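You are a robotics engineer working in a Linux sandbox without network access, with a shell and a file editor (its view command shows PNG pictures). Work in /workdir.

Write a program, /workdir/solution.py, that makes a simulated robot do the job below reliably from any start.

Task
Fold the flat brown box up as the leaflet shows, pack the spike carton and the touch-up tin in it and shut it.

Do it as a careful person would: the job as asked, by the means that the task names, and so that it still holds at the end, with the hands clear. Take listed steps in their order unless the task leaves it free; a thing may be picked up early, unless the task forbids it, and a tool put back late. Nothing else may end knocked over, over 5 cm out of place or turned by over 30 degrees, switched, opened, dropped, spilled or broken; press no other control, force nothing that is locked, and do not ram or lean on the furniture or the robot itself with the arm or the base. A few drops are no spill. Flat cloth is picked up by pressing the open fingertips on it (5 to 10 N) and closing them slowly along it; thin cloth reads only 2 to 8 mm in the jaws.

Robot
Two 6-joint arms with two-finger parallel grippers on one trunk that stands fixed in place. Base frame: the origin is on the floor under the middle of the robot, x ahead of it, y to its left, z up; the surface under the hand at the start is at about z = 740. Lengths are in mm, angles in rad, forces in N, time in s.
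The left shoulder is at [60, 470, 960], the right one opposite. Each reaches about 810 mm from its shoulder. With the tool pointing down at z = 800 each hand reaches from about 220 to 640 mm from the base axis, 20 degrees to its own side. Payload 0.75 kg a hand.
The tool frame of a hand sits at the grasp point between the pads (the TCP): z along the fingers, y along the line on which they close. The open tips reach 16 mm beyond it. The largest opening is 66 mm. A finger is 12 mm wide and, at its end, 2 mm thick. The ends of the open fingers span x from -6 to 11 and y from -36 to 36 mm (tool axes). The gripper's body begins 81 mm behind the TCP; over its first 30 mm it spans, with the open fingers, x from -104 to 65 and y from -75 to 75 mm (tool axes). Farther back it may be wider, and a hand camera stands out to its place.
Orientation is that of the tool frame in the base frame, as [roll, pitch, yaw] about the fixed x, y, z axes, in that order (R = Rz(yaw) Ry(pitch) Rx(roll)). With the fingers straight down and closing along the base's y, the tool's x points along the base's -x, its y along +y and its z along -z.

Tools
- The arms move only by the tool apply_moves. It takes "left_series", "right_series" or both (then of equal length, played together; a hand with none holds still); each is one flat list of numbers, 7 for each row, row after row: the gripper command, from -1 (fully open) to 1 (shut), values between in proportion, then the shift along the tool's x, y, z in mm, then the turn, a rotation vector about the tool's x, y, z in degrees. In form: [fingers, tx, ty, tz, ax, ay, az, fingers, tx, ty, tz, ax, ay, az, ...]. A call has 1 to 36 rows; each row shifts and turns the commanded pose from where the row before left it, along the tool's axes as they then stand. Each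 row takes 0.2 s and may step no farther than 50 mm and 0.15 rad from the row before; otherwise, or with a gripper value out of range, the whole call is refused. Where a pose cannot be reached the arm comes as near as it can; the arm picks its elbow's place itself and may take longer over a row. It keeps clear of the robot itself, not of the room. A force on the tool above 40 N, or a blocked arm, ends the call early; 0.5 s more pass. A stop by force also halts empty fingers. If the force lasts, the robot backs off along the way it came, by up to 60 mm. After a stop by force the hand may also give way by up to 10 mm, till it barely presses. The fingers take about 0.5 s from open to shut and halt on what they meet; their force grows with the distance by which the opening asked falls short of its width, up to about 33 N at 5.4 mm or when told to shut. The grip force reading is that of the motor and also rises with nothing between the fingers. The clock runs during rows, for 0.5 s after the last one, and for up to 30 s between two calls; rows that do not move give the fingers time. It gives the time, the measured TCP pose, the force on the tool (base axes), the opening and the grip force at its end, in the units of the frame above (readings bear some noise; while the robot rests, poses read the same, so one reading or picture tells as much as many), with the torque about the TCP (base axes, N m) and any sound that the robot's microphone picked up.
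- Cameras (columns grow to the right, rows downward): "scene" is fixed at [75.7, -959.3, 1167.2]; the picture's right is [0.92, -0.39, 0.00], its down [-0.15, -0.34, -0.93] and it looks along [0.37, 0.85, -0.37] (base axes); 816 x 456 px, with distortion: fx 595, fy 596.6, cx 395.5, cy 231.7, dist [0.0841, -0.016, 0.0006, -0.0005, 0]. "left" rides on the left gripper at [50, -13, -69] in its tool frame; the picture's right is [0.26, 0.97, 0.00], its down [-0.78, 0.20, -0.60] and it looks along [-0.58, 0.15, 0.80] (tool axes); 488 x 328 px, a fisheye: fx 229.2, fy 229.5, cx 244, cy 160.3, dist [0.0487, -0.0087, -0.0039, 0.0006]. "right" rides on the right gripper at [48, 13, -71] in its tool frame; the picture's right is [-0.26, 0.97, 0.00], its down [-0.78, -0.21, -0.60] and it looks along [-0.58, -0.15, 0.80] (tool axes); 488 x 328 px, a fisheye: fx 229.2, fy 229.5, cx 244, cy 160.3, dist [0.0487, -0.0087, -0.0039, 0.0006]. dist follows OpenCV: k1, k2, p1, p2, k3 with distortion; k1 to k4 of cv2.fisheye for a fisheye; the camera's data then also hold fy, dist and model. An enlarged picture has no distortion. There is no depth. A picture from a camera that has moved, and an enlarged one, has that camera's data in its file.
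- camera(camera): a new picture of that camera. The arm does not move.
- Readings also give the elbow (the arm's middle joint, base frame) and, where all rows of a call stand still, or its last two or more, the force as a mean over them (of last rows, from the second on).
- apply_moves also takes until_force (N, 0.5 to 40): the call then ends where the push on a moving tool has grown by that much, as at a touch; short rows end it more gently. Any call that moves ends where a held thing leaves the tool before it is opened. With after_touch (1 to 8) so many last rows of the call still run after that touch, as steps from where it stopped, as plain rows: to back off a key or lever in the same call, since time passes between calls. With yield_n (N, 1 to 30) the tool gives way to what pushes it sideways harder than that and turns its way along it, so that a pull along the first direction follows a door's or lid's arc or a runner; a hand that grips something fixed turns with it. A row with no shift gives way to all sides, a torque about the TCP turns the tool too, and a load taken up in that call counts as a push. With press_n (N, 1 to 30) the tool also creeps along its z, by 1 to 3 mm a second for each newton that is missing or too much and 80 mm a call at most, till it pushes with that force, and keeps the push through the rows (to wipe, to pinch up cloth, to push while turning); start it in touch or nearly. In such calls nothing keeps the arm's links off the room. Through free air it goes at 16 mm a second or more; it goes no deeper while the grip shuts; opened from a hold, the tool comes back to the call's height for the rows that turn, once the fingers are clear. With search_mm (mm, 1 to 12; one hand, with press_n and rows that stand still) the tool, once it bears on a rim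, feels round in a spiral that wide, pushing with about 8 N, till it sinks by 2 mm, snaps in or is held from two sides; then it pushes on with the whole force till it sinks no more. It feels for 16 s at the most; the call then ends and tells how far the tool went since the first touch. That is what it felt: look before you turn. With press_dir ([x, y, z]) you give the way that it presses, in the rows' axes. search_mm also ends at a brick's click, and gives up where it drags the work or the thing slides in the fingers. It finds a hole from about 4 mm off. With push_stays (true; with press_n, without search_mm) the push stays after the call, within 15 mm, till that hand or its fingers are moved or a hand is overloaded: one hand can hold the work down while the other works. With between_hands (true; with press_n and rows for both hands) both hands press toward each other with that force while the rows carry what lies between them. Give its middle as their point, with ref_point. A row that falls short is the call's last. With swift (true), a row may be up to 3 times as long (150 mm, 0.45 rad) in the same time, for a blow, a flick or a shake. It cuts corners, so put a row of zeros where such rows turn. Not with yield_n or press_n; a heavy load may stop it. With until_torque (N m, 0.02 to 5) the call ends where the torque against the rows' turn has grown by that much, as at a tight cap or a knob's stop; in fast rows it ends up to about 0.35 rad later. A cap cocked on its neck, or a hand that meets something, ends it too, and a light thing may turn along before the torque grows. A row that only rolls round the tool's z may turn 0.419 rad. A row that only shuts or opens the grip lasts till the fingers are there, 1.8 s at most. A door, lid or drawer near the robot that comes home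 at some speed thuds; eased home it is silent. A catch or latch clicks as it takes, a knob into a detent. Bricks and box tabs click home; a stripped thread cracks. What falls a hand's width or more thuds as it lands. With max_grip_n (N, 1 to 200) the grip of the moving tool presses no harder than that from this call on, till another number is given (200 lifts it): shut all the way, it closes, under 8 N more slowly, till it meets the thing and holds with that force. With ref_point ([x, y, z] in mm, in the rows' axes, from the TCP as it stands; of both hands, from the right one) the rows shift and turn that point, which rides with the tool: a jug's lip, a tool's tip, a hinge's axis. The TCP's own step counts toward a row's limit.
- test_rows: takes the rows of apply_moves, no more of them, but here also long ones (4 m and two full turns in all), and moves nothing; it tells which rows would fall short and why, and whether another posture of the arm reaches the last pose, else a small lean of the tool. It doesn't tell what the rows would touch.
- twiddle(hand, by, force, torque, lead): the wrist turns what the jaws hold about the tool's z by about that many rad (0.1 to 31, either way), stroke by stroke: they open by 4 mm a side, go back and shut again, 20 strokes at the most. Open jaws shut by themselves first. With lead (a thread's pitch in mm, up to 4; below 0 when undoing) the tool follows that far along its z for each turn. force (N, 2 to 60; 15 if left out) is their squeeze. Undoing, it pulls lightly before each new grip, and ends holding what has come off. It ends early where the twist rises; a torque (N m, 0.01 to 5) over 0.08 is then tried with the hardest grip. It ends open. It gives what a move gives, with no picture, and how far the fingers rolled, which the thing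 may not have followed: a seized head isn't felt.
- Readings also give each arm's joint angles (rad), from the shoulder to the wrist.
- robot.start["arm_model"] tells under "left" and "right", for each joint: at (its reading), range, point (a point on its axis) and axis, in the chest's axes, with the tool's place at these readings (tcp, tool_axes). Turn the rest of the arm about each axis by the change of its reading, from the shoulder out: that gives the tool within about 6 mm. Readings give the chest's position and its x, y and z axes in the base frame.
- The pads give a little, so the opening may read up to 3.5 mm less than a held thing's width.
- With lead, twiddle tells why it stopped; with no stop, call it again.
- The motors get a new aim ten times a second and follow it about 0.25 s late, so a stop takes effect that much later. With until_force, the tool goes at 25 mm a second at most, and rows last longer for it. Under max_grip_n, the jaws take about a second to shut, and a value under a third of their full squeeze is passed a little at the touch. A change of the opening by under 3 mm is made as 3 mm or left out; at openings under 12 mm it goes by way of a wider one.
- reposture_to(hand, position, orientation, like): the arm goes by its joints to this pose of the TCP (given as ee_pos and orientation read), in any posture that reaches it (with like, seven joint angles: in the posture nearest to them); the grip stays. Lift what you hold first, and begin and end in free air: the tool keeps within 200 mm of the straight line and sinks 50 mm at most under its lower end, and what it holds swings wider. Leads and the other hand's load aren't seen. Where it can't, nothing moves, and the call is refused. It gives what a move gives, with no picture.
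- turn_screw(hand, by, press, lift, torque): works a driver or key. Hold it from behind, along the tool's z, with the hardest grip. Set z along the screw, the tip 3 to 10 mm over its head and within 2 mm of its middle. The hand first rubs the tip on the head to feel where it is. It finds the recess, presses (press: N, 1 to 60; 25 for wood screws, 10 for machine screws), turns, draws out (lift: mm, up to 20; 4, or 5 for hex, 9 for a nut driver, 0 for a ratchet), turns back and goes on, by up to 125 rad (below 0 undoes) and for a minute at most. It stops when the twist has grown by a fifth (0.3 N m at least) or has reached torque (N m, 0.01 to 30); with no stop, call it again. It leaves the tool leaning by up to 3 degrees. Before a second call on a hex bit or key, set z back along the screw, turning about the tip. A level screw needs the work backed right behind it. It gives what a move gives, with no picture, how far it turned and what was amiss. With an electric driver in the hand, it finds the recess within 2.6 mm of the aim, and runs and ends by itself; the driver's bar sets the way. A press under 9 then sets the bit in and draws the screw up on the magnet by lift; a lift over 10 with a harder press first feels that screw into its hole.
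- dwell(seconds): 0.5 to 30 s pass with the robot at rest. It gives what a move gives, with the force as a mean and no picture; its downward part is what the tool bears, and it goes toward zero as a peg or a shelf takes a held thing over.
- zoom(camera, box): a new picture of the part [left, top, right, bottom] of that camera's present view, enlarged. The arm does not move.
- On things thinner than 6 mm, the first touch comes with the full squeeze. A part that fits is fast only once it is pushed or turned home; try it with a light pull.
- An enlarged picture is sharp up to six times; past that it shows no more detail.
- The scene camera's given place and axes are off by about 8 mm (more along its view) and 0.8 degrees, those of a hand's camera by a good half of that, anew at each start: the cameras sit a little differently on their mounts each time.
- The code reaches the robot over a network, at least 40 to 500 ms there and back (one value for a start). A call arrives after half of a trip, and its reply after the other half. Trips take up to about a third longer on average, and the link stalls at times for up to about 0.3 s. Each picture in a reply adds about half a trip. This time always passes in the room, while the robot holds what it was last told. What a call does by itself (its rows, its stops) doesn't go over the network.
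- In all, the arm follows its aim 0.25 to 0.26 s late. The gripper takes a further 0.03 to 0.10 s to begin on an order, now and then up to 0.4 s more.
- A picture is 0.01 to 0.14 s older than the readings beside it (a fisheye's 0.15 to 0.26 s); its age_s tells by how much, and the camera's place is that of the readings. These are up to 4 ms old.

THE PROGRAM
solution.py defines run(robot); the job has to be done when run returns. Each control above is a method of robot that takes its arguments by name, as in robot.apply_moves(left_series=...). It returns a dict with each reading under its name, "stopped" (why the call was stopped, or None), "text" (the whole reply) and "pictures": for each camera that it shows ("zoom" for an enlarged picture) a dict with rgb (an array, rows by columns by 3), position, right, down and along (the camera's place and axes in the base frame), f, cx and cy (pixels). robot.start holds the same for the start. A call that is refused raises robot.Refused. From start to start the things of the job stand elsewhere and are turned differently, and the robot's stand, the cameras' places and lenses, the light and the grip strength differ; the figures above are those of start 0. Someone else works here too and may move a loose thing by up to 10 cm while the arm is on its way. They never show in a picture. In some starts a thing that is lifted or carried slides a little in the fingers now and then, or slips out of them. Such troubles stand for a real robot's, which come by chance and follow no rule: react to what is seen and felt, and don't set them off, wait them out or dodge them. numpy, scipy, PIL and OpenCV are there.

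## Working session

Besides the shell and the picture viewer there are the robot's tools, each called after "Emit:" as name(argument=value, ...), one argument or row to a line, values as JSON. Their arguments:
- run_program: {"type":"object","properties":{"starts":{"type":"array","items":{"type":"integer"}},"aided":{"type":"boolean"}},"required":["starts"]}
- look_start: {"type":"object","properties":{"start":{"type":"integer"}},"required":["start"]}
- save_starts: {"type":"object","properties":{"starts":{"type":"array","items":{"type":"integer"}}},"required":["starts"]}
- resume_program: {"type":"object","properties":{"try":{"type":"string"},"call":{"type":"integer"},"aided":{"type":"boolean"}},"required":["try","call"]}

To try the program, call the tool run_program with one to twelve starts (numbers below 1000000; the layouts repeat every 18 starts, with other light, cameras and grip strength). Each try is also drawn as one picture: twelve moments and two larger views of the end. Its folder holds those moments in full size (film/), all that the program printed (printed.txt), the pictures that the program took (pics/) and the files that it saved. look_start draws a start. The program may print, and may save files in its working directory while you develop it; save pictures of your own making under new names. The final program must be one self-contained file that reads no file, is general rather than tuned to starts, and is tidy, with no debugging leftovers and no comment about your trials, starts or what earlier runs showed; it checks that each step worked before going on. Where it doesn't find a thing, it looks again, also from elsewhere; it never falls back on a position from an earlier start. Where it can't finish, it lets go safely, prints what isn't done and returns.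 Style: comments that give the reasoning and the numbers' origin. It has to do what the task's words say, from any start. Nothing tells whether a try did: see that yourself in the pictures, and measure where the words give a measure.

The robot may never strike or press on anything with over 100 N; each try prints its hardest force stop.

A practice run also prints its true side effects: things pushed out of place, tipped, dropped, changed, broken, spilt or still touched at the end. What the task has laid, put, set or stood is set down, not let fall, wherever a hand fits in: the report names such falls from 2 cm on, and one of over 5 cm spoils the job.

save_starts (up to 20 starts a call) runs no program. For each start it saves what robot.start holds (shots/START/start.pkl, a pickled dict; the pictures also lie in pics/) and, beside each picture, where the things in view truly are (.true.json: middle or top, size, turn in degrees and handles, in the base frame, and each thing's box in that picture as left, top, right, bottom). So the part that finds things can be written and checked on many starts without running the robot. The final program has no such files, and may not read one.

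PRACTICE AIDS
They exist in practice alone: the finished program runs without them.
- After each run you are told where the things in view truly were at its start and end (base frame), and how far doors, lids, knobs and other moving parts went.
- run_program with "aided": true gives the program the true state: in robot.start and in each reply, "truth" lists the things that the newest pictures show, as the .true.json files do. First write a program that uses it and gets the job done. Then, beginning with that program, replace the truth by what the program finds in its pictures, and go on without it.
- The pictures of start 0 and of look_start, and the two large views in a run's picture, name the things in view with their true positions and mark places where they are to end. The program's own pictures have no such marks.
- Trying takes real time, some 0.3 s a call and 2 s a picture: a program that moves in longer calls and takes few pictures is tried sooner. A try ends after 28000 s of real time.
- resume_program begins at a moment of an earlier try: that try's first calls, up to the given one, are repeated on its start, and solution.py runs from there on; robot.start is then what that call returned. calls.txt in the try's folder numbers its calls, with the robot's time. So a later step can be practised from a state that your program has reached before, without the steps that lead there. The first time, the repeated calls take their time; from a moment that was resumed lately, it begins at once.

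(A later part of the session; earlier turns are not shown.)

```bash
cd /workdir; cat src/j_worker.py
```

```text
# ---------------------------------------------------------------- looking and getting about

NO_FORCE = np.zeros(3)


class Worker:
    """What all steps share: the state of the box, looking, moving between places, holding the card down."""

    def __init__(self, robot):
        self.arms = Arms(robot)
        self.sight = Sight(robot, self.arms)
        self.go, self.aim, self.tip = self.arms.go, self.arms.aim, self.arms.tip
        self.angles = dict.fromkeys(PANELS, 0.0)
        self.items, self.fixtures, self.bench = {}, np.zeros((0, 3)), None
        self.tried, self.pressed = 0, False

    @property
    def B(self):
        return self.arms.frame

    def note(self, *words):
        pass

    def things(self, but=None):
        """Points of all that stands on the bench beside the box."""
        return np.vstack([self.fixtures] + [xf(T, ITEM_POINTS[name]) for name, T in self.items.items() if name != but])

    def obstacles(self, but=None):
        return np.vstack([xf(self.B, card(self.angles)), self.things(but)])

    # ---- looking

    def survey(self, places):
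        """Both hands look from high above the bench, and so does the scene camera."""
        views = []
        for tip, toward, tilt, closing in places:
            flips = {h: np.array([1, 1 if h == 'left' else -1, 1]) for h in HANDS}
            self.go({h: (inv(self.B) @ tip_pose(tip * f + TABLE * UP, lean(toward * f[:2], tilt), closing * f[[1, 0, 2]]), OPEN)
                     for h, f in flips.items()}, swing=True, step=40, hold=1)
            views += [self.sight.view(h) for h in HANDS]
        return views + [self.sight.view('scene')]

    def find(self, views):
        """Searches the whole bench for the box. End for end it looks much alike, so both ways are fitted."""
        coarse = search_box(views[:4] + views[-1:], self.angles, np.arange(260, 620, 25), np.arange(-350, 251, 25), np.arange(0, 360, 12))
        best = 0.0, None
        for guess in coarse, place_of(on_table(*coarse) @ MIDDLE @ on_table(0, 0, 180) @ inv(MIDDLE)):
            near = [value + np.arange(-3, 4) * step for value, step in zip(guess, (10, 10, 3))]
            self.sight.expect(search_box(views, self.angles, *near), 20, 5)
            x, P, _, quality = self.sight.fit(views, self.angles, {}, (34, 24, 16, 10, 6, 4))
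            best = max(best, (agreement(quality), (x, P)), key=lambda entry: entry[0])
        if best[0] < 0.6:
            raise Trouble('the box is not to be seen')
        self.sight.accept(*best[1], views)

    def read_angles(self, views, names):
        pass

    def look(self, cameras, changed=(), mm=1.0, deg=0.3):
        """Takes new pictures and brings the box's place and its angles up to date."""
        views = [self.sight.view(name) for name in cameras]
        self.sight.loosen(mm, deg)
        self.read_angles(views, changed)
        doubts = {name: 3.0 for name, angle in self.angles.items() if abs(angle) > 2}
        x, P, angles, quality = self.sight.fit(views, self.angles, doubts, (30, 20, 12, 8, 5, 4) if mm > 8 else (16, 10, 6, 4))
        self.note('look', cameras, quality, x, angles)
        if agreement(quality) < 0.5 and sum(count for _, count in quality) > 25:
            raise Trouble('the box is not where it was')
        self.sight.accept(x, P, views)
        return views

    # ---- moving

    def aside(self, hand):
        """A place out of the other hand's way."""
        side = 1 if hand == 'left' else -1
        return inv(self.B) @ tip_pose([370, 330 * side, TABLE + 190], lean([1, 0], 5), [140 * side, 310, 0])

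    def over(self, hand, T, points, within):
        """The pose T, lifted clear of what stands within that distance, and drawn in if that is out of reach."""
        tip = tip_of(self.B @ T)
        top = points[np.linalg.norm(points[:, :2] - tip[:2], axis=1) < within, 2].max(initial=TABLE + 25)
        inward = self.B[:3, :3].T @ unit((SHOULDER[hand] - tip) * [1, 1, 0])
        tries = [moved(rise(T, max(0, top + 40 - tip[2])), k * inward) for k in range(0, 61, 10)]
        return max(tries, key=lambda P: min(ease(hand, self.B @ P), 4))

    def clearance(self, way, openings, points):
        """The least margin along a list of poses for both hands, which are passed by the joints."""
        worst = 99.0
        for a, b in zip(way, way[1:]):
            balls = {}
            for h in HANDS:
                ends = joints(h, self.B @ a[h]), joints(h, self.B @ b[h])
                balls[h] = body(h, np.array([tool_at(h, q) for q in np.linspace(*ends, 9)[1:]]), openings[h])
                if a[h] is not b[h]:
                    worst = min(worst, room(balls[h]).min(), gap(balls[h], points).min(), balls[h][:, 0, 2].min() - TABLE - 30)
            worst = min(worst, *(gap(left, right) - 5 for left, right in zip(*balls.values())))
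        return worst

    def travel(self, goals, higher=0):
        """Lifts the hands and swings them over their goals, which are (pose, opening)."""
        points, here = self.obstacles() + higher * UP, {h: self.aim(h) for h in HANDS}
        openings = {h: goals[h][1] if h in goals else self.arms.opening[h] for h in HANDS}
        mix = lambda left, right: {'left': left['left'], 'right': right['right']}
        best = -999.0, None
        for within in 90, 250:
            a, b, c = ({h: self.over(h, where(h), points, within) if h in goals else here[h] for h in HANDS}
                       for where in (here.get, lambda h: goals[h][0], self.aside))
            for way in [a, b], [a, mix(b, a), b], [a, mix(a, b), b], [a, mix(c, a), mix(c, b), b], [a, mix(a, c), mix(b, c), b], [a, c, b]:
                if best[0] < 8:
                    best = max(best, (self.clearance(way, openings, points), way), key=lambda entry: entry[0])
        self.note('travel', best[0])
        first, *rest = best[1]
        if any(apart(first[h], here[h], 1, 1) > 1 for h in goals):
            self.go({h: first[h] for h in goals}, push=dict.fromkeys(goals, NO_FORCE), step=20)
        self.go({h: [(poses[h], openings[h]) for poses in rest] for h in goals}, swing=True, step=40, hold=1)

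    def reach(self, goals, eye):
        """Travels, looks with that hand's camera to aim anew, and lowers the hands onto their goals."""
        self.travel({h: (T, OPEN if h == eye else opening) for h, (T, opening) in goals.items()})
        before = self.B
        self.look([eye])
        if apart(before, self.B, 14, 4) > 1:
            raise Trouble('the box has moved')
        self.go({h: [opening] * 2 * (opening != self.arms.opening[h]) + [T] for h, (T, opening) in goals.items()}, step=20, free=True)

    def settle(self, hand, T):
        """Goes to T and corrects till the fingertips are within 2 mm of it."""
        for _ in range(4):
            self.go({hand: T}, step=12, hold=1, free=True)
            if np.linalg.norm((self.tip(hand) - tip_of(T)) * [1, 1, 0.4]) < 2:
                break

    def hold(self, hand, force):
        """Comes down gently, then presses the card onto the bench."""
        self.go({hand: self.aim(hand)}, press=3, hold=6)
        self.go({hand: [self.aim(hand)] * 6}, press=force, hold=6)
        self.note('hold', hand)

    def release(self, hand):
        """Takes off the sideways push first and the weight slowly, or the fingertip would drag the card."""
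        self.go({hand: [self.aim(hand)] * 2}, push={hand: self.arms.force(hand) * UP})
        self.go({hand: [rise(self.aim(hand), z) for z in (1, 2, 3, 4, 6, 8)]}, push={hand: NO_FORCE})
        self.go({hand: rise(self.aim(hand), 30)}, step=10, free=True)

    def trace(self, hand, keys, **options):
        """One call for each key pose, so that the card has time to give."""
        for key in keys:
            self.go({hand: key}, **options)
            self.note('.', hand)

    def inspect(self, expected=(), about_y=0.0, mm=4.0, deg=1.5):
        """Looks at what came of a step, from both ends of the box, which shows between the open fingers.

        expected: the angles that the step should have left; they are measured. about_y: where on the box."""
        self.angles.update(expected)
        x, y = np.clip(xf(self.B, [0, about_y, 0])[:2], (350, -110), (420, 110))
        points, goals = self.obstacles(), {}
        for hand, side in zip(HANDS, (1, -1)):
            T = inv(self.B) @ tip_pose([x, y + 165 * side, TABLE + 160], -UP, [side, 0, 0])
            goals[hand] = self.over(hand, T, points, 130), OPEN
        self.travel(goals, 25)
        return self.look([*HANDS, 'scene'], list(expected), mm, deg)

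    # ---- moving the box and the items

    def slide(self, to):
        """Presses on the flat card with 8 N a hand, at which the fingertips just hold, and takes it along."""
        m, plan = plan_slide(self.B, self.angles, self.things(), to, self.bench)
        if not plan:
            raise Trouble('the box is out of reach')
        (spots, to), B = plan, self.B
        self.note('slide', m, place_of(to), *[spot[:2] for spot, _ in spots.values()])
        at = lambda h, P: inv(B) @ pose(spots[h][1], xf(P, spots[h][0]) - TIP * spots[h][1][:, 2])
        self.reach({h: (rise(at(h, B), 12), SHUT) if h in spots else (self.aside(h), OPEN) for h in HANDS}, next(iter(spots)))
        self.go({h: self.aim(h) for h in spots}, press=3, hold=5)
        self.go({h: [self.aim(h)] * 3 for h in spots}, press=8, hold=4)
        off = {h: np.r_[(self.tip(h) - tip_of(at(h, B)))[:2], (self.aim(h) - at(h, B))[2, 3]] for h in spots}
        for shares in (0.17, 0.33), (0.5, 0.67), (0.83, 1):
            self.go({h: [moved(at(h, gliding(B, to, share)), off[h]) for share in shares] for h in spots},
                    push={h: 3 * unit(tip_of(at(h, to)) - tip_of(at(h, B)) + 1e-6) for h in spots}, step=8, press=8)
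            self.note('slid', *spots)
        lag = {h: (tip_of(self.aim(h)) - self.tip(h)) * [1, 1, 0] for h in spots}
        if max(map(np.linalg.norm, lag.values())) > 4:
            self.go({h: moved(self.aim(h), lag[h]) for h in spots}, step=4, hold=2, press=8)
        here = {h: moved(self.aim(h), self.tip(h) - tip_of(self.aim(h))) for h in spots}
        self.go({h: [rise(here[h], z) for z in (2, 4, 8)] for h in spots}, push=dict.fromkeys(spots, NO_FORCE), step=14)
        self.go({h: rise(here[h], 40) for h in spots}, step=14, free=True)
        self.sight.suppose(self.B @ inv(B) @ to)
        self.inspect(mm=15, deg=5)

    def see_item(self, name, hand, within):
        """Looks for an item near its last place with a hand's camera."""
        found = locate_item([self.sight.view(hand)], name, self.items[name][:3, 3], within)
        self.note('item', name, found)
        if found is None:
            raise Trouble(f'the {name} is not where it was')
        moved_by, self.items[name] = np.linalg.norm((found - self.items[name])[:2, 3]), found
        return moved_by

    def carry(self, name, targets):
        """Takes an item to one of the targets (base frame) and sets it down."""
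        width = ITEM_WIDTH[name]
        for _ in range(3):
            m, plan = plan_carry(name, self.items[name], targets, self.obstacles(name))
            if not plan:
                raise Trouble(f'the {name} is out of reach')
            hand, grip, way = plan
            self.note('carry', name, m, hand, place_of(way[-1]))
            self.travel({hand: (inv(self.B) @ rise(way[0] @ grip, 75), OPEN), OTHER[hand]: (self.aside(OTHER[hand]), OPEN)})
            self.settle(hand, self.aim(hand))
            before = self.items[name]
            if self.see_item(name, hand, 120) < 15 and (name == TIN or apart(before, self.items[name], 99, 8) < 1):
                break
        change = lambda: self.items[name] @ inv(before) if name == CARTON else pose(np.eye(3), (self.items[name] - before)[:3, 3])
        over = lambda: rise(inv(self.B) @ change() @ way[0] @ grip, 36)
        # The jaws have only 6 mm to spare on either side, so the hand looks again from close by.
        self.settle(hand, over())
        if self.see_item(name, hand, 30) > 15:
            raise Trouble(f'the {name} has moved')
        self.settle(hand, over())
        tools = [inv(self.B) @ T @ grip for T in [change() @ way[0], change() @ way[1], *way[2:]]]
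        self.go({hand: rise(tools[0], 4)}, step=6, hold=1)
        # The fingertips feel for what the item lies on, and close just above that.
        self.go({hand: self.aim(hand)}, press=3, hold=6)
        self.note('felt', hand)
        if self.tip(hand)[2] > tip_of(tools[0])[2] + 9:
            raise Trouble(f'a finger has landed on the {name}')
        self.go({hand: rise(self.aim(hand), 1)}, push={hand: NO_FORCE})
        self.go({hand: SHUT}, hold=2, max_grip_n=20)
        self.note('grip', hand)
        if abs(self.arms.width(hand) - width + 1) > 4:
            raise Trouble(f'the {name} is not in the jaws')
        self.go({hand: tools[1:-1]}, step=20, carrying=True, free=True)
        self.items[name] = way[-1]
        self.go({hand: rise(tools[-1], 3)}, step=8, carrying=True)
        self.go({hand: self.aim(hand)}, press=3, hold=5, carrying=True)
        self.note('down', hand)
        self.go({hand: [min(width + 10, OPEN)] * 2}, push={hand: NO_FORCE}, max_grip_n=200)
        self.go({hand: rise(self.aim(hand), 80)}, step=12, hold=1)
        self.see_item(name, hand, 60)

    def make_room(self, first):
        """Parks the items where they are out of the way of the box at this station and at all later ones."""
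        slack = slack_chart(taken_up(self.B, first))
        for name, other in (CARTON, TIN), (TIN, CARTON):
            now = on_bench(slack, xf(self.items[name], ITEM_POINTS[name])).min()
            if now > 3 or self.angles['back'] > 10:
                continue
            # The fingers need room beside each item, and the chart is good to about 10 mm.
            space = np.minimum(slack, slack_chart(xf(self.items[other], ITEM_POINTS[other])) - 8)
            space[self.bench < 12] = -999
            best = now - 8, None
            for score, place in parking_places(name, self.items[name], space)[:6]:
                targets = [place, place @ pose(rot(UP, 180), 0)] if name == CARTON else [place]
                if score > best[0] and on_bench(slack, xf(place, ITEM_POINTS[name])).min() > now + 8:
                    m = plan_carry(name, self.items[name], targets, self.obstacles(name))[0]
                    best = max(best, (score + 3 * min(m - 4, 0), targets), key=lambda entry: entry[0])
            if best[1]:
                self.note('park', name, best[0], float(now))
                self.carry(name, best[1])
```

```bash
cd /workdir; cat src/k_job.py src/l_run.py
```

```text
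# ---------------------------------------------------------------- the job, step by step

# Too little force on the holding finger lets the blank slip; too much, with the joints' friction, passes the
# robot's limit of 40 N. So each new try at a step takes another.
HOLDS = 21, 24, 18, 22


class Job(Worker):
    """A crease keeps about 0.6 of the angle to which it is bent and held for 3 s, so all are bent too far."""

    def begin(self):
        views = self.survey(SURVEY)
        for h in HANDS:
            self.sight.mount([view for view in views if view.name == h])
        self.find(views)
        for name in CARTON, TIN:
            self.items[name] = locate_item(views, name)
        self.bench, self.fixtures = bench_map(views, np.vstack([xf(self.B, card({}, above=-9)), self.things()]))
        self.sight.chart = self.bench

    def ready(self, plan, where, need):
        """The plan for a step; unless it has that margin where the box lies, the box is moved to its station."""
        self.make_room(where)
        for tries in range(4):
            m, how = plan(self.B, self.angles, self.things())
            to = station(where, self.B)
            if m >= need and apart(self.B, to, 200, 20) < 1 or apart(self.B, to, 8, 2.5) < 1 or tries == 3:
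                break
            self.slide(to) if self.angles['back'] < 10 else self.lower(to)
        self.note('plan', m, how)
        if not how:
            raise Trouble('out of reach')
        return how

    def feel_bench(self, hand, at, out, tilt):
        """Sets the outer fingertip on the bench and takes the height from that."""
        self.go({hand: self.aim(hand)}, press=4, hold=12)
        at.level += self.tip(hand)[2] - tip_of(at(out, 0, tilt)[0])[2]
        self.note('level', at.level)

    def fold(self, name, where, force, presses, peak=135):
        """Folds a side, a wing or the flap up.

        No fingertip gets under flat card. Pushed hard at the edge it holds by friction, though, and lifts
        the panel far enough for the crease to keep a bend. Then it goes behind and sweeps the panel over."""
        borne = on_bench(self.bench, xf(self.B, Across(name, 0, 0, 1).behind(-65))) > 5
        hand, at, holder = self.ready(partial(plan_fold, name=name), where, 12 if 'side' in name else 6 if borne else 99)
        other, out, r = OTHER[hand], at.out, at.depth
        self.reach({hand: at(r + 12, 18), other: (rise(holder, 22), SHUT)}, hand)
        self.hold(other, HOLDS[self.tried])
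        if self.angles[name] < 10:
            self.feel_bench(hand, at, r, 12)
            self.go({hand: at(r - 1, 0)}, press=3, push={hand: -0.45 * force * out}, step=1.5, hold=2)
            at.level += self.tip(hand)[2] - tip_of(at(r, 0)[0])[2]
            self.note('edge', hand)
            self.go({hand: at(r - 3, 0), other: self.aim(other)}, step=0.5, hold=1,
                    push={hand: -force * out, other: self.arms.force(other) + 0.5 * force * out})
            self.note('push', hand)
            lift = ((2, 4), (5, 5), (8, 6), (11, 7), (14, 8), (17, 9), (20, 9), (24, 9), (28, 9), (33, 9), (39, 8), (46, 6))
            self.go({hand: [at.arc(angle, r - inward, 2) for angle, inward in lift]}, step=2.6, hold=3,
                    push={hand: -force * (cs(35)[0] * out + cs(35)[1] * UP) + 5 * UP})
            self.note('lifted', hand)
            self.go({hand: at.arc(50, r + 2, 4)}, push={hand: -2 * out}, step=2)
            self.go({hand: at(r + 14, 30)}, push={hand: NO_FORCE}, step=10, free=True)
        self.go({hand: at(r + 10, 5)}, step=10)
        self.note('set', hand)
        r -= 14
        self.go({hand: [at.arc(angle, r) for angle in range(15, 76, 10)]}, push={hand: -4 * out}, step=10)
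        # Past the upright the jaws close, so that the inner finger stays off the card.
        sweep = [at.arc(angle, r, 0, np.interp(angle, [75, 135], [12, 30]), np.interp(angle, [85, 125], [OPEN, 25]))
                 for angle in range(85, peak + 1, 10)]
        self.go({hand: sweep}, push={hand: -5 * unit(UP + out)}, step=10, hold=0 if presses else 18)
        self.note('over', hand)
        for newtons, rows in presses:
            self.go({hand: [self.aim(hand)] * 3}, press=newtons, along=-UP - 0.5 * out, hold=rows)
            self.note('pressed', hand)
        self.go({hand: sweep[:0:-1]}, push={hand: NO_FORCE}, step=5)
        self.go({hand: [at(26, r + 4), at(36, r + 4), at(36, 75)]}, step=10, free=True)
        self.release(other)
        ears = {ear + name[-1]: -41 for ear in ('front ear', 'back ear') if name.startswith('side')}
        self.inspect({name: 0.65 * peak + 6 * bool(presses), **ears}, at.origin[1])

    def ear(self, name):
        """Pushing an ear would bend the side instead, so the jaws take it and turn it about its crease."""
        hand, grip, holder = self.ready(partial(plan_ear, name=name), 'ears', 6)
        other, start = OTHER[hand], float(np.clip(self.angles[name], -27, 90))
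        self.reach({hand: (grip(start, 0), OPEN), other: (rise(holder, 22), SHUT)}, hand)
        self.hold(other, 15)
        start = max(start, -6)
        self.go({hand: [(grip(max(start - 12, self.angles[name]), 0), 30), (grip(start, 0), SHUT)]}, hold=2)
        self.note('grip', hand)
        self.go({hand: [grip(angle, 3 * (angle > 60)) for angle in np.arange(141, start, -7)[::-1]]}, turn=8, hold=22)
        self.note('over', hand)
        self.go({hand: [grip(angle, 6) for angle in range(134, 83, -7)] + [26]}, turn=8, hold=2)
        self.release(other)
        self.inspect({name: 80, 'side' + name[-1]: 90})

    def prise(self):
        """Gives the front wall its first bend.

        With three creases in a row it would buckle under a push that is hard enough to lift it by friction.
        So one hand lifts the tray while the other puts a fingertip under the edge."""
        hand, at, grip = self.ready(plan_prise, 'ears', 6)
        other = OTHER[hand]
        self.reach({hand: at(116, 14, 36), other: (rise(grip, 30), 40)}, hand)
        self.go({other: grip}, step=10, free=True)
        self.go({other: SHUT}, hold=2)
        self.note('grip', other)
        self.go({hand: at(114, 4, 36), other: about(np.array([0, 200.0, 0]), rot([1, 0, 0], -6)) @ grip}, step=5, free=True)
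        self.note('raised', hand, other)
        self.go({hand: at(88, 4, 36)}, step=8)
        self.note('under', hand)
        self.go({other: grip}, step=5)
        self.go({other: [self.aim(other)] * 3}, press=10, hold=4)
        self.note('down', hand, other)
        self.trace(hand, [at(*key, 36) for key in ((82, 16), (74, 32), (63, 47), (50, 60))], push={hand: 2 * (UP - at.out)}, step=4)
        self.go({hand: self.aim(hand)}, hold=10)
        self.note('held', hand, other)
        self.go({hand: [at(*key, 36) for key in ((74, 32), (90, 16), (122, 14))]}, push={hand: NO_FORCE}, step=10)
        self.go({other: [self.aim(other)] * 3 + [40]}, push={other: NO_FORCE}, hold=2)
        self.inspect({'front': 23, 'top': 0, 'inner': 0}, -80)

    def front(self):
        """Raises the front wall and rolls the inner wall over the ears and down.

        Of two creases in a row, the one that breaks first takes all the bend. The wall top's has to be
        that one, or the inner wall comes down short of its slots."""
        hand, at, holder = self.ready(plan_front, 'ears', 6)
        other, out = OTHER[hand], at.out
        keys = lambda *each: [at(*key) for key in each]
        self.reach({hand: at(124, 14, 30), other: (rise(holder, 22), SHUT)}, hand)
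        self.hold(other, 20)
        if self.angles['top'] < 35:
            self.go({hand: at(122, 6, 30)}, free=True)
            self.trace(hand, keys((84, 7, 30), (68, 17, 30), (50, 30, 28), (33, 50, 24, 60), (20, 72, 22, 50), (4, 80, 20, 45)),
                       push={hand: -3 * out}, step=6)
            self.trace(hand, keys((-6, 80, 20, 45), (-14, 77, 20, 45), (-22, 72, 20, 45)), push={hand: -7 * out - 3 * UP}, step=4)
            self.trace(hand, keys((-28, 64, 20, 45), (-30, 57, 20, 45)), push={hand: -2 * out - 8 * UP}, step=4, hold=4)
            self.trace(hand, keys((-20, 56, 20, 45), (-10, 56, 20, 45)), push={hand: 2 * out - 8 * UP}, step=4, hold=6)
            self.go({hand: keys((0, 75, 20, 45), (25, 95, 20, 45), (25, 115, 20, 45), (85, 105, 40, 50))}, push={hand: NO_FORCE}, step=14)
        self.go({hand: keys((95, 60, 40, 50), (90, 37, 40, 50))}, step=14)
        self.note('back', hand)
        # One fingertip raises the front wall while the other rolls the inner wall down; then both pinch.
        self.trace(hand, [at(away, 36, 40, 50) for away in (30, 18, 9)], push={hand: -3 * out - UP}, step=6)
        self.trace(hand, keys((7, 34, 30, 50), (6, 31, 20, 50)), push={hand: -2 * out - 4 * UP}, step=4, turn=4)
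        self.trace(hand, keys((4, 26, 12, 42), (3, 18, 5, 36), (3, 10, 0, 32), (3, 9, 0, 25)), push={hand: -out - 4 * UP}, step=3, turn=4)
        self.go({hand: keys((3, 10, 0, 20), (2, 11, 0, 14), (2, 12, 0, SHUT))}, push={hand: NO_FORCE}, hold=5)
        self.note('pinch', hand)
        self.go({hand: SHUT}, hold=2, max_grip_n=14)
        self.note('eased', hand)
        # Sliding down the pinched wall, the inner finger drags the tabs into their slots.
        for newtons, rows in (10, 4), (18, 8):
            self.go({hand: [self.aim(hand)] * 3}, press=newtons, hold=rows)
            self.note('drag', hand)
        self.go({hand: [self.aim(hand)] * 3}, push={hand: NO_FORCE})
        self.go({hand: 40}, hold=3, max_grip_n=200)
        self.note('open', hand)
        self.release(other)
        self.inspect({'front': 90, 'top': 80, 'inner': 100}, -40)

    def lock(self):
        """Presses the wall top level with the flank of the shut fingers, so that the tabs click home."""
        hand, at = self.ready(plan_lock, 'ears' if self.angles['back'] < 10 else 'shut', 6)
        self.reach({hand: (at(-60, 72), SHUT), OTHER[hand]: (self.aside(OTHER[hand]), OPEN)}, hand)
        for newtons, rows in (3, 14), (8, 6), (14, 6), (19, 10):
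            self.go({hand: [self.aim(hand)] * 3}, press=newtons, hold=rows)
            self.note('press', hand)
        self.release(hand)
        self.pressed = True
        self.inspect({'top': 90, 'inner': 90}, -40)

    def tip_tray(self):
        """Bends the back wall's crease: the wall is held down and the tray is tipped up against it.

        The box then rests on its lid, so that wings and flap can be folded on the bench."""
        hand, R, holder = self.ready(plan_tip, 'lid', 99)
        other, forward = OTHER[hand], np.array([0.0, 1, 0])
        at = lambda tray, out: pose(R, on_front(tray, out) - TIP * R[:, 2])
        self.reach({hand: (at(0, 20), SHUT), other: (rise(holder, 22), SHUT)}, hand)
        self.hold(other, 18)
        self.go({hand: at(0, 3)}, step=5, free=True)
        self.go({hand: [self.aim(hand)] * 3}, press=5, along=forward, hold=4)
        trays = [0, 15, 30, 45, 60, 75, 90, 90, 75, 60, 45]
        for start, end in zip(trays, trays[1:]):
            # The push leads the wall's normal by 12 degrees, which keeps the fingertip from sliding off.
            c, s = cs((start + end) / 2 + 12)
            self.go({hand: moved(self.aim(hand), on_front(end) - on_front(start))}, press=6 if end >= start else 3, step=5,
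                    along=c * forward - s * UP, push={hand: 1.5 * (end > start) * (s * forward + c * UP)}, hold=15 * (start == end))
            self.note('tray', hand)
        self.go({hand: moved(self.aim(hand), 30 * (UP - forward))}, push={hand: NO_FORCE}, step=8)
        self.release(other)
        self.pressed = False
        self.inspect({'floor': 36, 'back': 0}, 60)

    def lower(self, to=None):
        """Takes the tray by a side wall, lays it down, which raises the lid, and moves the box if need be."""
        change = np.eye(4) if to is None else inv(self.B) @ to
        m, plan = plan_lower(self.B, self.angles, self.things(), change)
        if not plan:
            raise Trouble('the tray is out of reach')
        (hand, grip), tray = plan, self.angles['floor']
        at = lambda angle: placed({'floor': angle})['floor'] @ grip
        self.reach({hand: (at(tray) @ pose(np.eye(3), [0, 0, -35]), 50), OTHER[hand]: (self.aside(OTHER[hand]), OPEN)}, hand)
        self.go({hand: at(tray)}, step=10, free=True)
        self.go({hand: SHUT}, hold=3)
        self.note('grip', hand)
        self.trace(hand, [at(share * tray) for share in (0.67, 0.33, 0) if tray > 3], step=8, turn=4, free=True)
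        if to is not None:
            self.go({hand: change @ at(0)}, step=8, turn=3, free=True)
            self.sight.suppose(self.B @ change)
        self.go({hand: 40}, hold=3)
        self.inspect({'floor': 0, 'back': self.angles['back'] + 0.9 * tray}, 60, 10, 4)

    def pack(self, name):
        """The carton goes lengthwise to one side, the tin beside it, both well behind where the flap tucks in."""
        self.ready(partial(plan_pack, name=name, start=self.items[name], carton=self.items[CARTON]), 'shut', 3)
        self.carry(name, berths(self.B, name, self.items[CARTON]))

    def packed(self, name):
        x, y, _ = xf(inv(self.B) @ self.items[name], ITEM_POINTS[name]).T
        return abs(x).max() < 69 and y.min() > -50 and y.max() < 70

    def shut(self):
        """One hand brings the lid over from behind; the other keeps the box from sliding, then tucks the flap in."""
        rear, fork_at, bar = self.ready(plan_shut, 'shut', 8)
        hand = OTHER[rear]
        self.reach({rear: (fork_at(on_lid(self.angles['back'], 0, 135) + [0, 30, -20]), OPEN), hand: (bar(-107, 42, 45), SHUT)}, hand)
        self.go({hand: bar(-87, 42, 45)}, step=5, free=True)
        self.note('ready', hand, rear)
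        closing = (45, 7, 135), (60, 8, 130), (74, 9, 120), (86, 11, 85), (90, 16, 65), (90, 28, 62), (90, 42, 60)
        self.go({rear: [fork_at(on_lid(*key)) for key in closing]}, step=6, hold=3, free=True)
        self.note('close', rear)
        self.go({rear: [fork_at(on_lid(90, lid, 58)) for lid in (52, 63)]}, step=3, hold=6, free=True)
        self.note('close', rear)
        top, forward = self.aim(rear), np.array([0.0, -1, 0])
        tuck = lambda lid, flap: bar(*on_flap(lid, flap)[1:], 45)
        self.go({hand: [bar(-110, 50, 45), bar(-112, 122, 45), tuck(62, self.angles['flap'] - 25)]}, step=10, free=True)
        self.note('up', hand, rear)
        # The fingertip stays on one spot of the flap while the lid comes down; a sliding one would jam it.
        for lid, flap, force in (62, 75, 1), (62, 92, 3), (64, 108, 5), (69, 110, 5), (74, 110, 5), (78, 108, 5):
            lower = rise(top, 51 * (np.tan(np.radians(90 - lid)) - np.tan(np.radians(28))))
            self.go({hand: tuck(lid, flap), rear: lower}, push={hand: -force * forward, rear: force * forward}, step=3, hold=1, free=True)
            self.note('tuck', hand, rear)
        self.go({hand: bar(-86, 66, 45), rear: self.aim(rear)}, push={hand: NO_FORCE, rear: NO_FORCE}, step=4)
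        self.note('let go', hand, rear)
        self.go({hand: [bar(-102, 80, 45), bar(-102, 115, 35), bar(-47, 110, 20)]}, step=12, free=True)
        self.go({hand: bar(-47, 80, 20)}, step=6)
        for newtons in 3, 6:
            self.go({hand: [self.aim(hand)] * 3}, press=newtons, hold=14)
            self.note('press', hand)
        self.go({rear: moved(self.aim(rear), [0, 40, 50])}, push={rear: NO_FORCE}, step=8)
        self.release(hand)
        self.inspect({'back': 88, 'lid': 95, 'flap': 85}, 0, 10, 4)

    def steps(self):
        """(what, whether it is done, how), in the leaflet's order."""
        a = self.angles
        near, far = sides(self.B)
        for tag, where in (near, 'near side'), (far, 'far side'):
            yield where, lambda: a['side' + tag] > 83, partial(self.fold, 'side' + tag, where, 15, ((12, 4), (18, 32)))
        for name in 'back ear' + near, 'back ear' + far, 'front ear' + near, 'front ear' + far:
            yield name, lambda: a[name] > 68, partial(self.ear, name)
        yield 'front bent', lambda: a['front'] > 10, self.prise
        yield 'front wall', lambda: a['front'] > 75 and a['top'] + a['inner'] > 160, self.front
        yield 'tabs', lambda: self.pressed, self.lock
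        yield 'back wall', lambda: a['floor'] + a['back'] > 20, self.tip_tray
        for name in 'wing' + near, 'wing' + far:
            yield name, lambda: a[name] > 86, partial(self.fold, name, 'lid', 14, ((6, 4), (9, 16)))
        yield 'flap', lambda: a['flap'] > 50, partial(self.fold, 'flap', 'flap', 14, (), 105)
        yield 'lid up', lambda: a['floor'] < 8, lambda: self.lower(station('shut', self.B))
        yield 'tabs again', lambda: self.pressed, self.lock
        for name in CARTON, TIN:
            yield name, lambda: self.packed(name), partial(self.pack, name)
        yield 'lid shut', lambda: a['lid'] > 80, self.shut

    # ---- the whole job

    def recover(self):
        """Lets go, lifts the hands and looks at everything anew."""
        for h in HANDS:
            try:
                if self.arms.opening[h] == SHUT and self.arms.width(h) > 1:
                    self.go({h: min(self.arms.width(h) + 24, OPEN)}, hold=2, max_grip_n=200)
                self.go({h: rise(self.aim(h), 25)}, push={h: NO_FORCE}, step=6)
                self.go({h: self.over(h, self.aim(h), self.obstacles(), 120)}, step=12)
            except Trouble:
                pass
        self.travel({h: (self.aside(h), OPEN) for h in HANDS})
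        views = self.survey(SURVEY)
        self.read_angles(views, list(PANELS))
        self.find(views)
        for name in CARTON, TIN:
            found = locate_item(views, name)
            self.note('item', name, found)
            if found is not None:
                self.items[name] = found

    def work(self):
        for what, done, how in self.steps():
            for self.tried in range(len(HOLDS)):
                if done():
                    break
                self.note('step', what)
                try:
                    how()
                except Trouble as trouble:
                    self.note('trouble', trouble)
                    self.recover()
            if not done():
                raise Trouble(f'not done: {what}')
        self.travel({h: (self.aside(h), OPEN) for h in HANDS})
```

```bash
cd /workdir; cat src/g_sight.py src/g_sight2.py src/d_blank.py
```

```text
# ---------------------------------------------------------------- keeping track of box and cameras

BOX = np.arange(3)
OWN = {'scene': np.arange(3, 9), 'left': np.arange(9, 21), 'right': np.arange(21, 33)}
# Spreads in mm and degrees. The mounts' are the given ones; of the joints, the two rolls have the most play.
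SCENE_DOUBT, MOUNT_DOUBT = [6, 6, 12, 0.6, 0.6, 0.6], [3, 3, 6.5, 0.35, 0.35, 0.35]
JOINT_DOUBT, JOINT_DRIFT = [1, 1, 1, 3.5, 1.5, 3.5], [0.12, 0.15, 0.2, 0.35, 0.3, 0.35]


class Sight:
    """A Kalman filter over the box's place (x, y, yaw), the cameras' mounts and the joints' offsets.

    Every picture of the box tells where that hand truly is, for the card's outline is known."""

    def __init__(self, robot, arms):
        self.robot, self.arms, self.bench, self.chart = robot, arms, {}, None
        self.x = np.zeros(33)
        self.P = np.diag(np.r_[np.ones(3), SCENE_DOUBT, np.tile(MOUNT_DOUBT + JOINT_DOUBT, 2)] ** 2)

    def camera(self, view, x):
        own = x[OWN[view.name]]
        T = view.given @ pose(turned(own[3:6]), own[:3])
        return T if view.name == 'scene' else bent(view.name, view.tool, own[6:]) @ inv(view.tool) @ T

    def view(self, name):
        tool = self.arms.read(name) if name in HANDS else None
        view = View(name, self.robot.camera(camera=name)['pictures'][name], tool, self.bench.get(name))
        self.bench.setdefault(name, view.bench)
        view.T = self.camera(view, self.x)
        return view

    def expect(self, place, mm, deg):
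        """The box may have moved: it is about there now."""
        self.x[BOX], self.P[BOX], self.P[:, BOX] = place, 0, 0
        self.P[BOX, BOX] = mm ** 2, mm ** 2, deg ** 2

    def loosen(self, mm, deg):
        """The box may have been pushed by this much."""
        self.P[BOX, BOX] += mm ** 2, mm ** 2, deg ** 2

    def suppose(self, B):
        """The box has been taken there."""
        self.x[BOX], self.arms.frame = place_of(B), on_table(*place_of(B))

    def mount(self, views):
        """Finds a hand camera's place on its mount from where the fingertips show."""
        view, own = views[0], OWN[views[0].name][:6]
        seen, corners = view.fingertips(views[1:]).ravel(), xf(view.tool, CORNERS)
        shown = lambda m: view.project(corners, view.given @ pose(turned(m[3:]), m[:3])).ravel()
        m, stiff = np.zeros(6), np.diag(1 / np.array(MOUNT_DOUBT) ** 2)
        for _ in range(4):
            J = np.array([shown(m + 0.01 * e) - shown(m) for e in np.eye(6)]) / 0.01
            m += np.linalg.solve(J @ J.T + stiff, J @ (seen - shown(m)) - stiff @ m)
        if np.abs(seen - shown(m)).max() < 2.5:
            self.x[own], self.P[np.ix_(own, own)] = m, np.linalg.inv(J @ J.T + stiff)

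    def backed(self, view, points):
        """Which of these points show in front of the bench; floor and wall have the card's colour."""
        ray = points - view.T[:3, 3]
        return on_bench(self.chart, points + ray * (TABLE - points[:, 2:]) / np.minimum(ray[:, 2:], -1)) > 8

    def fit(self, views, angles, doubts, reaches=(20, 12, 8, 5, 4)):
        """Robust least squares on the distances from the model's outline to the card's edge in the pictures.

        doubts: the spreads of those fold angles that are fitted too. Returns the new state, its covariance,
        the angles, and for each view the share of the outline that was found and how many points could show."""
        P, names = self.P.copy(), list(doubts)
        for name in {view.name for view in views} - {'scene'}:
            P[OWN[name][6:], OWN[name][6:]] += np.square(JOINT_DRIFT)
        stiff = block_diag(np.linalg.inv(P), np.diag([doubts[name] ** -2.0 for name in names]))
        prior = np.r_[self.x, [angles[name] for name in names]]
        panels = lambda z: posed(on_table(*z[BOX]), {**angles, **dict(zip(names, z[33:]))})
        z, steps = prior.copy(), 0.01 * np.eye(len(prior))
        for reach in reaches:
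            where, rows, quality = panels(z), [], []
            shapes = {k: panels(z + steps[k]) for k in np.r_[BOX, 33:len(z)]}
            for view in views:
                view.T = self.camera(view, z)
                panel, flat, uv, normal, scale = view.outline(where)
                off, found, could = view.edges(uv, normal, reach)
                if self.chart is not None:
                    backed = self.backed(view, lying(where, panel, flat))
                    found, could = found & backed, could & backed
                quality.append(((found & could & (np.abs(off) < 1.5 + 1.5 * scale)).sum() / max(could.sum(), 1), could.sum()))
                panel, flat, uv, normal = panel[found], flat[found], uv[found], normal[found]
                J, points = np.zeros((len(z), len(uv))), lying(where, panel, flat)
                for k, shape in shapes.items():
                    J[k] = dot(view.project(lying(shape, panel, flat)) - uv, normal) / 0.01
                for k in OWN[view.name]:
                    J[k] = dot(view.project(points, self.camera(view, z + steps[k])) - uv, normal) / 0.01
                # An edge is good to about a pixel and a millimetre; neighbours share their errors, hence the factor.
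                rows.append((J, off[found], 1.5 * (0.7 + scale[found]) * max(1, reach / 6)))
            J, off, sigma = (np.concatenate(part, -1) for part in zip(*rows))
            change = np.zeros(len(z))
            for _ in range(4):
                weight = 1 / (sigma ** 2 * (1 + ((off - change @ J) / (0.25 * reach)) ** 2))
                H = stiff + (J * weight) @ J.T
                change = np.linalg.solve(H, stiff @ (prior - z) + J @ (weight * off))
            z = z + change
        return z[:33], np.linalg.inv(H)[:33, :33], {**angles, **dict(zip(names, z[33:]))}, quality

    def accept(self, x, P, views):
        self.x, self.P = x, P
        self.arms.frame, self.arms.offset = on_table(*x[BOX]), {h: x[OWN[h][6:]] for h in HANDS}
        for view in views:
            view.T = self.camera(view, x)


def search_box(views, angles, xs, ys, yaws):
    """The place on this grid at which the card shows inside the model's outline and none around it."""
    points = card(angles, above=-9)
    around = np.stack(np.meshgrid(np.arange(-180, 181, 22), np.arange(-235, 380, 22), [0]), -1).reshape(-1, 3)
    distance = cdist(around[:, :2], points[:, :2]).min(1)
    inside, around = points[::9], around[(distance > 14) & (distance < 42)]
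    points = np.vstack([inside, around])
    weight = np.r_[np.full(len(inside), 1 / len(inside)), np.full(len(around), -1 / len(around))]
    shifts = np.stack(np.meshgrid(xs, ys, [0]), -1).reshape(-1, 1, 3)
    scores = np.array([sum(pick(view.vote, view.project(shifts + xf(on_table(0, 0, yaw), points))) @ weight for view in views)
                       for yaw in yaws])
    i, j = np.unravel_index(scores.argmax(), scores.shape)
    return np.array([*shifts[j, 0, :2], yaws[i]])


def agreement(quality):
    """The share of the outline that was found, over all views."""
    share, count = np.transpose(quality)
    return share @ count / max(count.sum(), 1)

# ---------------------------------------------------------------- reading the fold angles

def family(name):
    """A panel and all that hang on it."""
    return [name] + [member for child, panel in PANELS.items() if panel[0] == name for member in family(child)]


def cut_edge(name):
    """Points along a panel's outline, except along its creases."""
    points = rim(PANELS[name][3], 6)[0]
    others = np.vstack([rim(panel[3], 1)[0] for other, panel in PANELS.items() if other != name])
    return points[cdist(points, others).min(1) > 1] + CARD / 2 * UP


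# Each panel's shape on a 1 mm grid that begins at GRID, and the angles that its crease can take.
GRID = np.array([-150, -200])
STENCILS = {name: cv2.fillPoly(np.zeros((550, 300), np.uint8), [np.int32(np.round(panel[3] - GRID))], 1) for name, panel in PANELS.items()}
CUT_EDGES = {name: cut_edge(name) for name in PANELS}
RANGES = {'floor': (0, 96), 'back': (0, 96), 'side': (0, 120), 'front': (0, 96), 'top': (0, 96), 'inner': (0, 108), 'lid': (0, 96),
          'flap': (0, 108), 'wing': (0, 120), 'front ear': (-60, 132), 'back ear': (-60, 132)}


def meet(rays, T, name):
    """How far each ray (eye, direction) goes to meet a panel, and the upward part of the face's normal there."""
    T = np.float32(inv(T))
    eye, way = rays[:, :3] @ T[:3, :3].T + T[:3, 3], rays[:, 3:6] @ T[:3, :3].T
    t = (CARD / 2 - eye[:, 2]) / (way[:, 2] + 1e-9)
    hit = (t > 0) & (pick(STENCILS[name], eye[:, :2] + t[:, None] * way[:, :2] - GRID) > 0)
    return np.where(hit, t, np.inf), -np.sign(way[:, 2]) * T[2, 2]


class Likeness:
    """Compares the pictures with the box as it would look at given fold angles, ray by ray.

    The card is redder than the bench, and as the light comes from above, the more upright the darker.
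    A panel that is seen edge on covers no rays, so sharp lines along the cut edges count too."""

    def __init__(self, views, B, chart):
        self.views, self.B, self.eyes, self.lines, parts = views, B, [], [], []
        for view in views:
            T = inv(B) @ view.T
            eye, middle = T[:3, 3], MIDDLE[:3, 3] - T[:3, 3]
            step = 3.5 / max(np.linalg.norm(middle), 300)       # 3.5 mm at the box
            u, v = np.meshgrid(*[np.arange(-half, half, step) for half in np.array(view.size[::-1]) / 2 / view.lens['f']])
            r = np.hypot(u, v)
            way = np.stack([u * np.sinc(r / np.pi), v * np.sinc(r / np.pi), np.cos(r)], -1).reshape(-1, 3) @ T[:3, :3].T
            way = way[np.linalg.norm(cross(way, middle), axis=1) < 290]
            tint, light, known = pick(np.dstack([view.tint, view.light, view.known]), view.project(xf(B, eye + 500 * way))).T
            red = np.clip((tint - 0.3 + 0.3 * np.minimum(light, 0)) / 0.4, 0, 1)
            # Red counts against empty space only in front of the bench, for floor and wall are red too.
            backed = on_bench(chart, xf(B, eye - way * eye[2] / np.minimum(way[:, 2:], -0.01))) > 8
            level = np.percentile(light[backed & (red > 0.9)], 85) if (backed & (red > 0.9)).any() else 0
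            parts.append(np.c_[np.tile(eye, (len(way), 1)), way, red, light - level, red * np.where(backed, 1, 0.3)][known > 0.9])
            contrast = sum(cv2.morphologyEx(layer, cv2.MORPH_GRADIENT, np.ones((5, 5), np.uint8)) for layer in (view.light, view.card / 3))
            self.lines.append((np.clip((contrast - 0.1) / 0.2, 0, 1) - 0.4) * view.known)
            self.eyes.append(eye)
        self.rays = np.float32(np.vstack(parts))

    @staticmethod
    def paint(rays, where, names, behind=None):
        """For each ray the distance to the nearest of these panels, and how badly its pixel fits that."""
        depth, misfit = behind or (np.inf, rays[:, 8])
        for name in names:
            t, upward = meet(rays, where[name], name)
            # Measured on the log scale: level card is 0.1 darker than its brightest parts, upright card 0.6.
            shade = np.minimum(((rays[:, 7] + 0.6 - 0.5 * upward) / 0.5) ** 2, 0.8)
            depth, misfit = np.minimum(t, depth), np.where(t < depth, 1 - rays[:, 6] * (1 - shade), misfit)
        return depth, misfit

    def sharpness(self, where, names):
        """How much of these panels' cut edges shows where it should."""
        points = np.vstack([xf(where[name], CUT_EDGES[name]) for name in names])
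        rays = np.vstack([np.c_[np.tile(eye, (len(points), 1)), points - eye] for eye in self.eyes])
        in_sight = np.min([meet(rays, where[name], name)[0] for name in PANELS], 0) > 0.98
        return np.concatenate([pick(lines, view.project(xf(self.B, points))) for view, lines in zip(self.views, self.lines)]) @ in_sight

    def misfit(self, angles, rays, names, behind=None):
        where = placed(angles)
        return self.paint(rays, where, names, behind)[1].sum() - EDGE_WEIGHT * self.sharpness(where, names)

    def best_angle(self, angles, name):
        """Tries all angles of one crease. Where the pictures can't tell, the present one stands."""
        moving, where, crease = family(name), placed(angles), PANELS[name][1]
        radius = np.linalg.norm(np.vstack([SPREAD[each][:, :2] for each in moving]) - crease, axis=1).max()
        rays = self.rays[np.linalg.norm(cross(self.rays[:, 3:6], xf(where[name], [*crease, 0]) - self.rays[:, :3]), axis=1) < radius + 3]
        rest = self.paint(rays, where, [each for each in PANELS if each not in moving])
        cost = cache(lambda a: self.misfit({**angles, name: a}, rays, moving, rest) + 0.3 * abs(a - angles[name]))
        low, high = RANGES[name.strip('+-')]
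        best = min([angles[name], *range(low, high + 1, 12 if len(moving) > 3 else 6)], key=cost)
        for step in 6, 3, 1.5:
            best = min([best, max(best - step, low), min(best + step, high)], key=cost)
        return best

    def best_angles(self, guesses, names):
        """Crease by crease from the floor outward, from each of the guesses."""
        found = []
        for angles in map(dict, guesses):
            for _ in range(3):
                before = dict(angles)
                for name in PANELS:
                    if name in names:
                        angles[name] = self.best_angle(angles, name)
                if len(names) == 1 or max(abs(angles[name] - before[name]) for name in names) < 8:
                    break
            found.append(angles)
        return min(found, key=lambda angles: self.misfit(angles, self.rays, PANELS))
EDGE_WEIGHT = 4

# ---------------------------------------------------------------- the box
# Box frame: origin under the middle of the floor, y toward the lid, z up. The outlines are those of
# the flat blank, measured in rectified pictures; the card is 3 mm thick and bends about its middle.

CARD = 3.0
HALF_W, HALF_D, WALL = 86.5, 81.5, 53.0         # floor's half width and half depth, walls' height
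LID_AT, FLAP_AT, WING_AT = 134.6, 287.5, 82.0   # creases of lid, flap and wings
EAR_AT = 78.3


def mirrored(outline):
    return [(-x, y) for x, y in outline][::-1]


def whole(half):
    return half + mirrored(half)


def make_panels():
    """name: (parent, point on the crease, direction away from the crease, outline)"""
    panels = {
        'floor': (None, (0, HALF_D), (0, -1), whole([(HALF_W, -HALF_D), (HALF_W, HALF_D)])),
        'front': ('floor', (0, -HALF_D), (0, -1), whole([(HALF_W, -134.6), (HALF_W, -HALF_D)])),
        'top': ('front', (0, -134.6), (0, -1), whole([(81.5, -141.5), (81.5, -134.6)])),
        'inner': ('top', (0, -141.5), (0, -1), whole([(79.5, -191), (81.5, -141.5)])),
        'back': (None, (0, HALF_D), (0, 1), whole([(HALF_W, HALF_D), (HALF_W, LID_AT)])),
        'lid': ('back', (0, LID_AT), (0, 1), whole([(82.5, LID_AT), (82.5, FLAP_AT)])),
        'flap': ('lid', (0, FLAP_AT), (0, 1), whole([(78, FLAP_AT), (66, 333.5)]))}
    side = [(HALF_W, -EAR_AT), (139.5, -EAR_AT), (139.5, EAR_AT), (HALF_W, EAR_AT)]
    ear = [(89, EAR_AT), (137, EAR_AT), (137, 118), (127, 136.5), (89, 136.5)]
    wing = [(WING_AT, 141), (92, 142), (104, 151), (114, 163), (128.5, 190), (128.5, 264), (WING_AT, 281)]
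    for sign, tag, flip in ((1, '+', list), (-1, '-', mirrored)):
        panels['side' + tag] = ('floor', (sign * HALF_W, 0), (sign, 0), flip(side))
        panels['front ear' + tag] = ('side' + tag, (sign * 113, -EAR_AT), (0, -1), flip([(x, -y) for x, y in ear]))
        panels['back ear' + tag] = ('side' + tag, (sign * 113, EAR_AT), (0, 1), flip(ear))
        panels['wing' + tag] = ('lid', (sign * WING_AT, 227), (sign, 0), flip(wing))
    return panels


PANELS = make_panels()


def placed(angles):
    """Where each panel's flat coordinates lie in the box frame at these fold angles.

    The floor and the back wall share a crease that lies on the bench; their angles count from the bench."""
    out = {None: np.eye(4)}
    for name, (parent, crease, away, _) in PANELS.items():
        out[name] = out[parent]
        if angles.get(name):
            out[name] = out[parent] @ about(np.array([*crease, CARD / 2]), rot([away[1], -away[0], 0], angles[name]))
    return out


def rim(outline, step):
    """Points along an outline, each with the outline's direction there."""
    corners = np.array(outline, float)
    points, ways = [], []
    for a, b in zip(corners, np.roll(corners, -1, 0)):
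        n = int(np.linalg.norm(b - a) / step) + 1
        points += [a + (b - a) * (i + 0.5) / n for i in range(n)]
        ways += [unit(b - a)] * n
    return np.pad(points, ((0, 0), (0, 1))), np.pad(ways, ((0, 0), (0, 1)))


def spread(outline, step):
    """Points all over a panel, in the middle of the card."""
    corners = np.array(outline, np.float32)
    (x0, y0), (x1, y1) = corners.min(0), corners.max(0)
    inner = [(x, y) for x in np.arange(x0 + step, x1 - step / 2, step) for y in np.arange(y0 + step, y1 - step / 2, step)
             if cv2.pointPolygonTest(corners, (x, y), False) > 0]
    flat = np.vstack([corners, rim(outline, step)[0][:, :2], np.reshape(inner, (-1, 2))])
    return np.c_[flat, np.full(len(flat), CARD / 2)]


SPREAD = {name: spread(panel[3], 12) for name, panel in PANELS.items()}
RIM, RIM_WAY = np.concatenate([rim(panel[3], 6) for panel in PANELS.values()], 1)
RIM_PANEL = np.concatenate([[k] * len(rim(panel[3], 6)[0]) for k, panel in enumerate(PANELS.values())])
RINGS = [np.pad(np.vstack([np.linspace(a, b, int(np.hypot(*np.subtract(a, b)) / 15) + 2)[:-1]
                           for a, b in zip(panel[3], panel[3][1:] + panel[3][:1])]), ((0, 0), (0, 1)))
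         for panel in PANELS.values()]


def posed(B, angles):
    """The poses of all panels in the base frame, as an array."""
    where = placed(angles)
    return B @ np.array([where[name] for name in PANELS])


def lying(where, panels, flat):
    """Where these flat points of these panels lie."""
    return np.einsum('nij,nj->ni', where[panels, :3, :3], flat) + where[panels, :3, 3]


def card(angles, skip=(), above=6):
    """Points of the card that stand higher than `above` over the bench."""
    where = placed(angles)
    points = np.vstack([xf(where[name], SPREAD[name]) for name in PANELS if name not in skip])
    return points[points[:, 2] > above]
```

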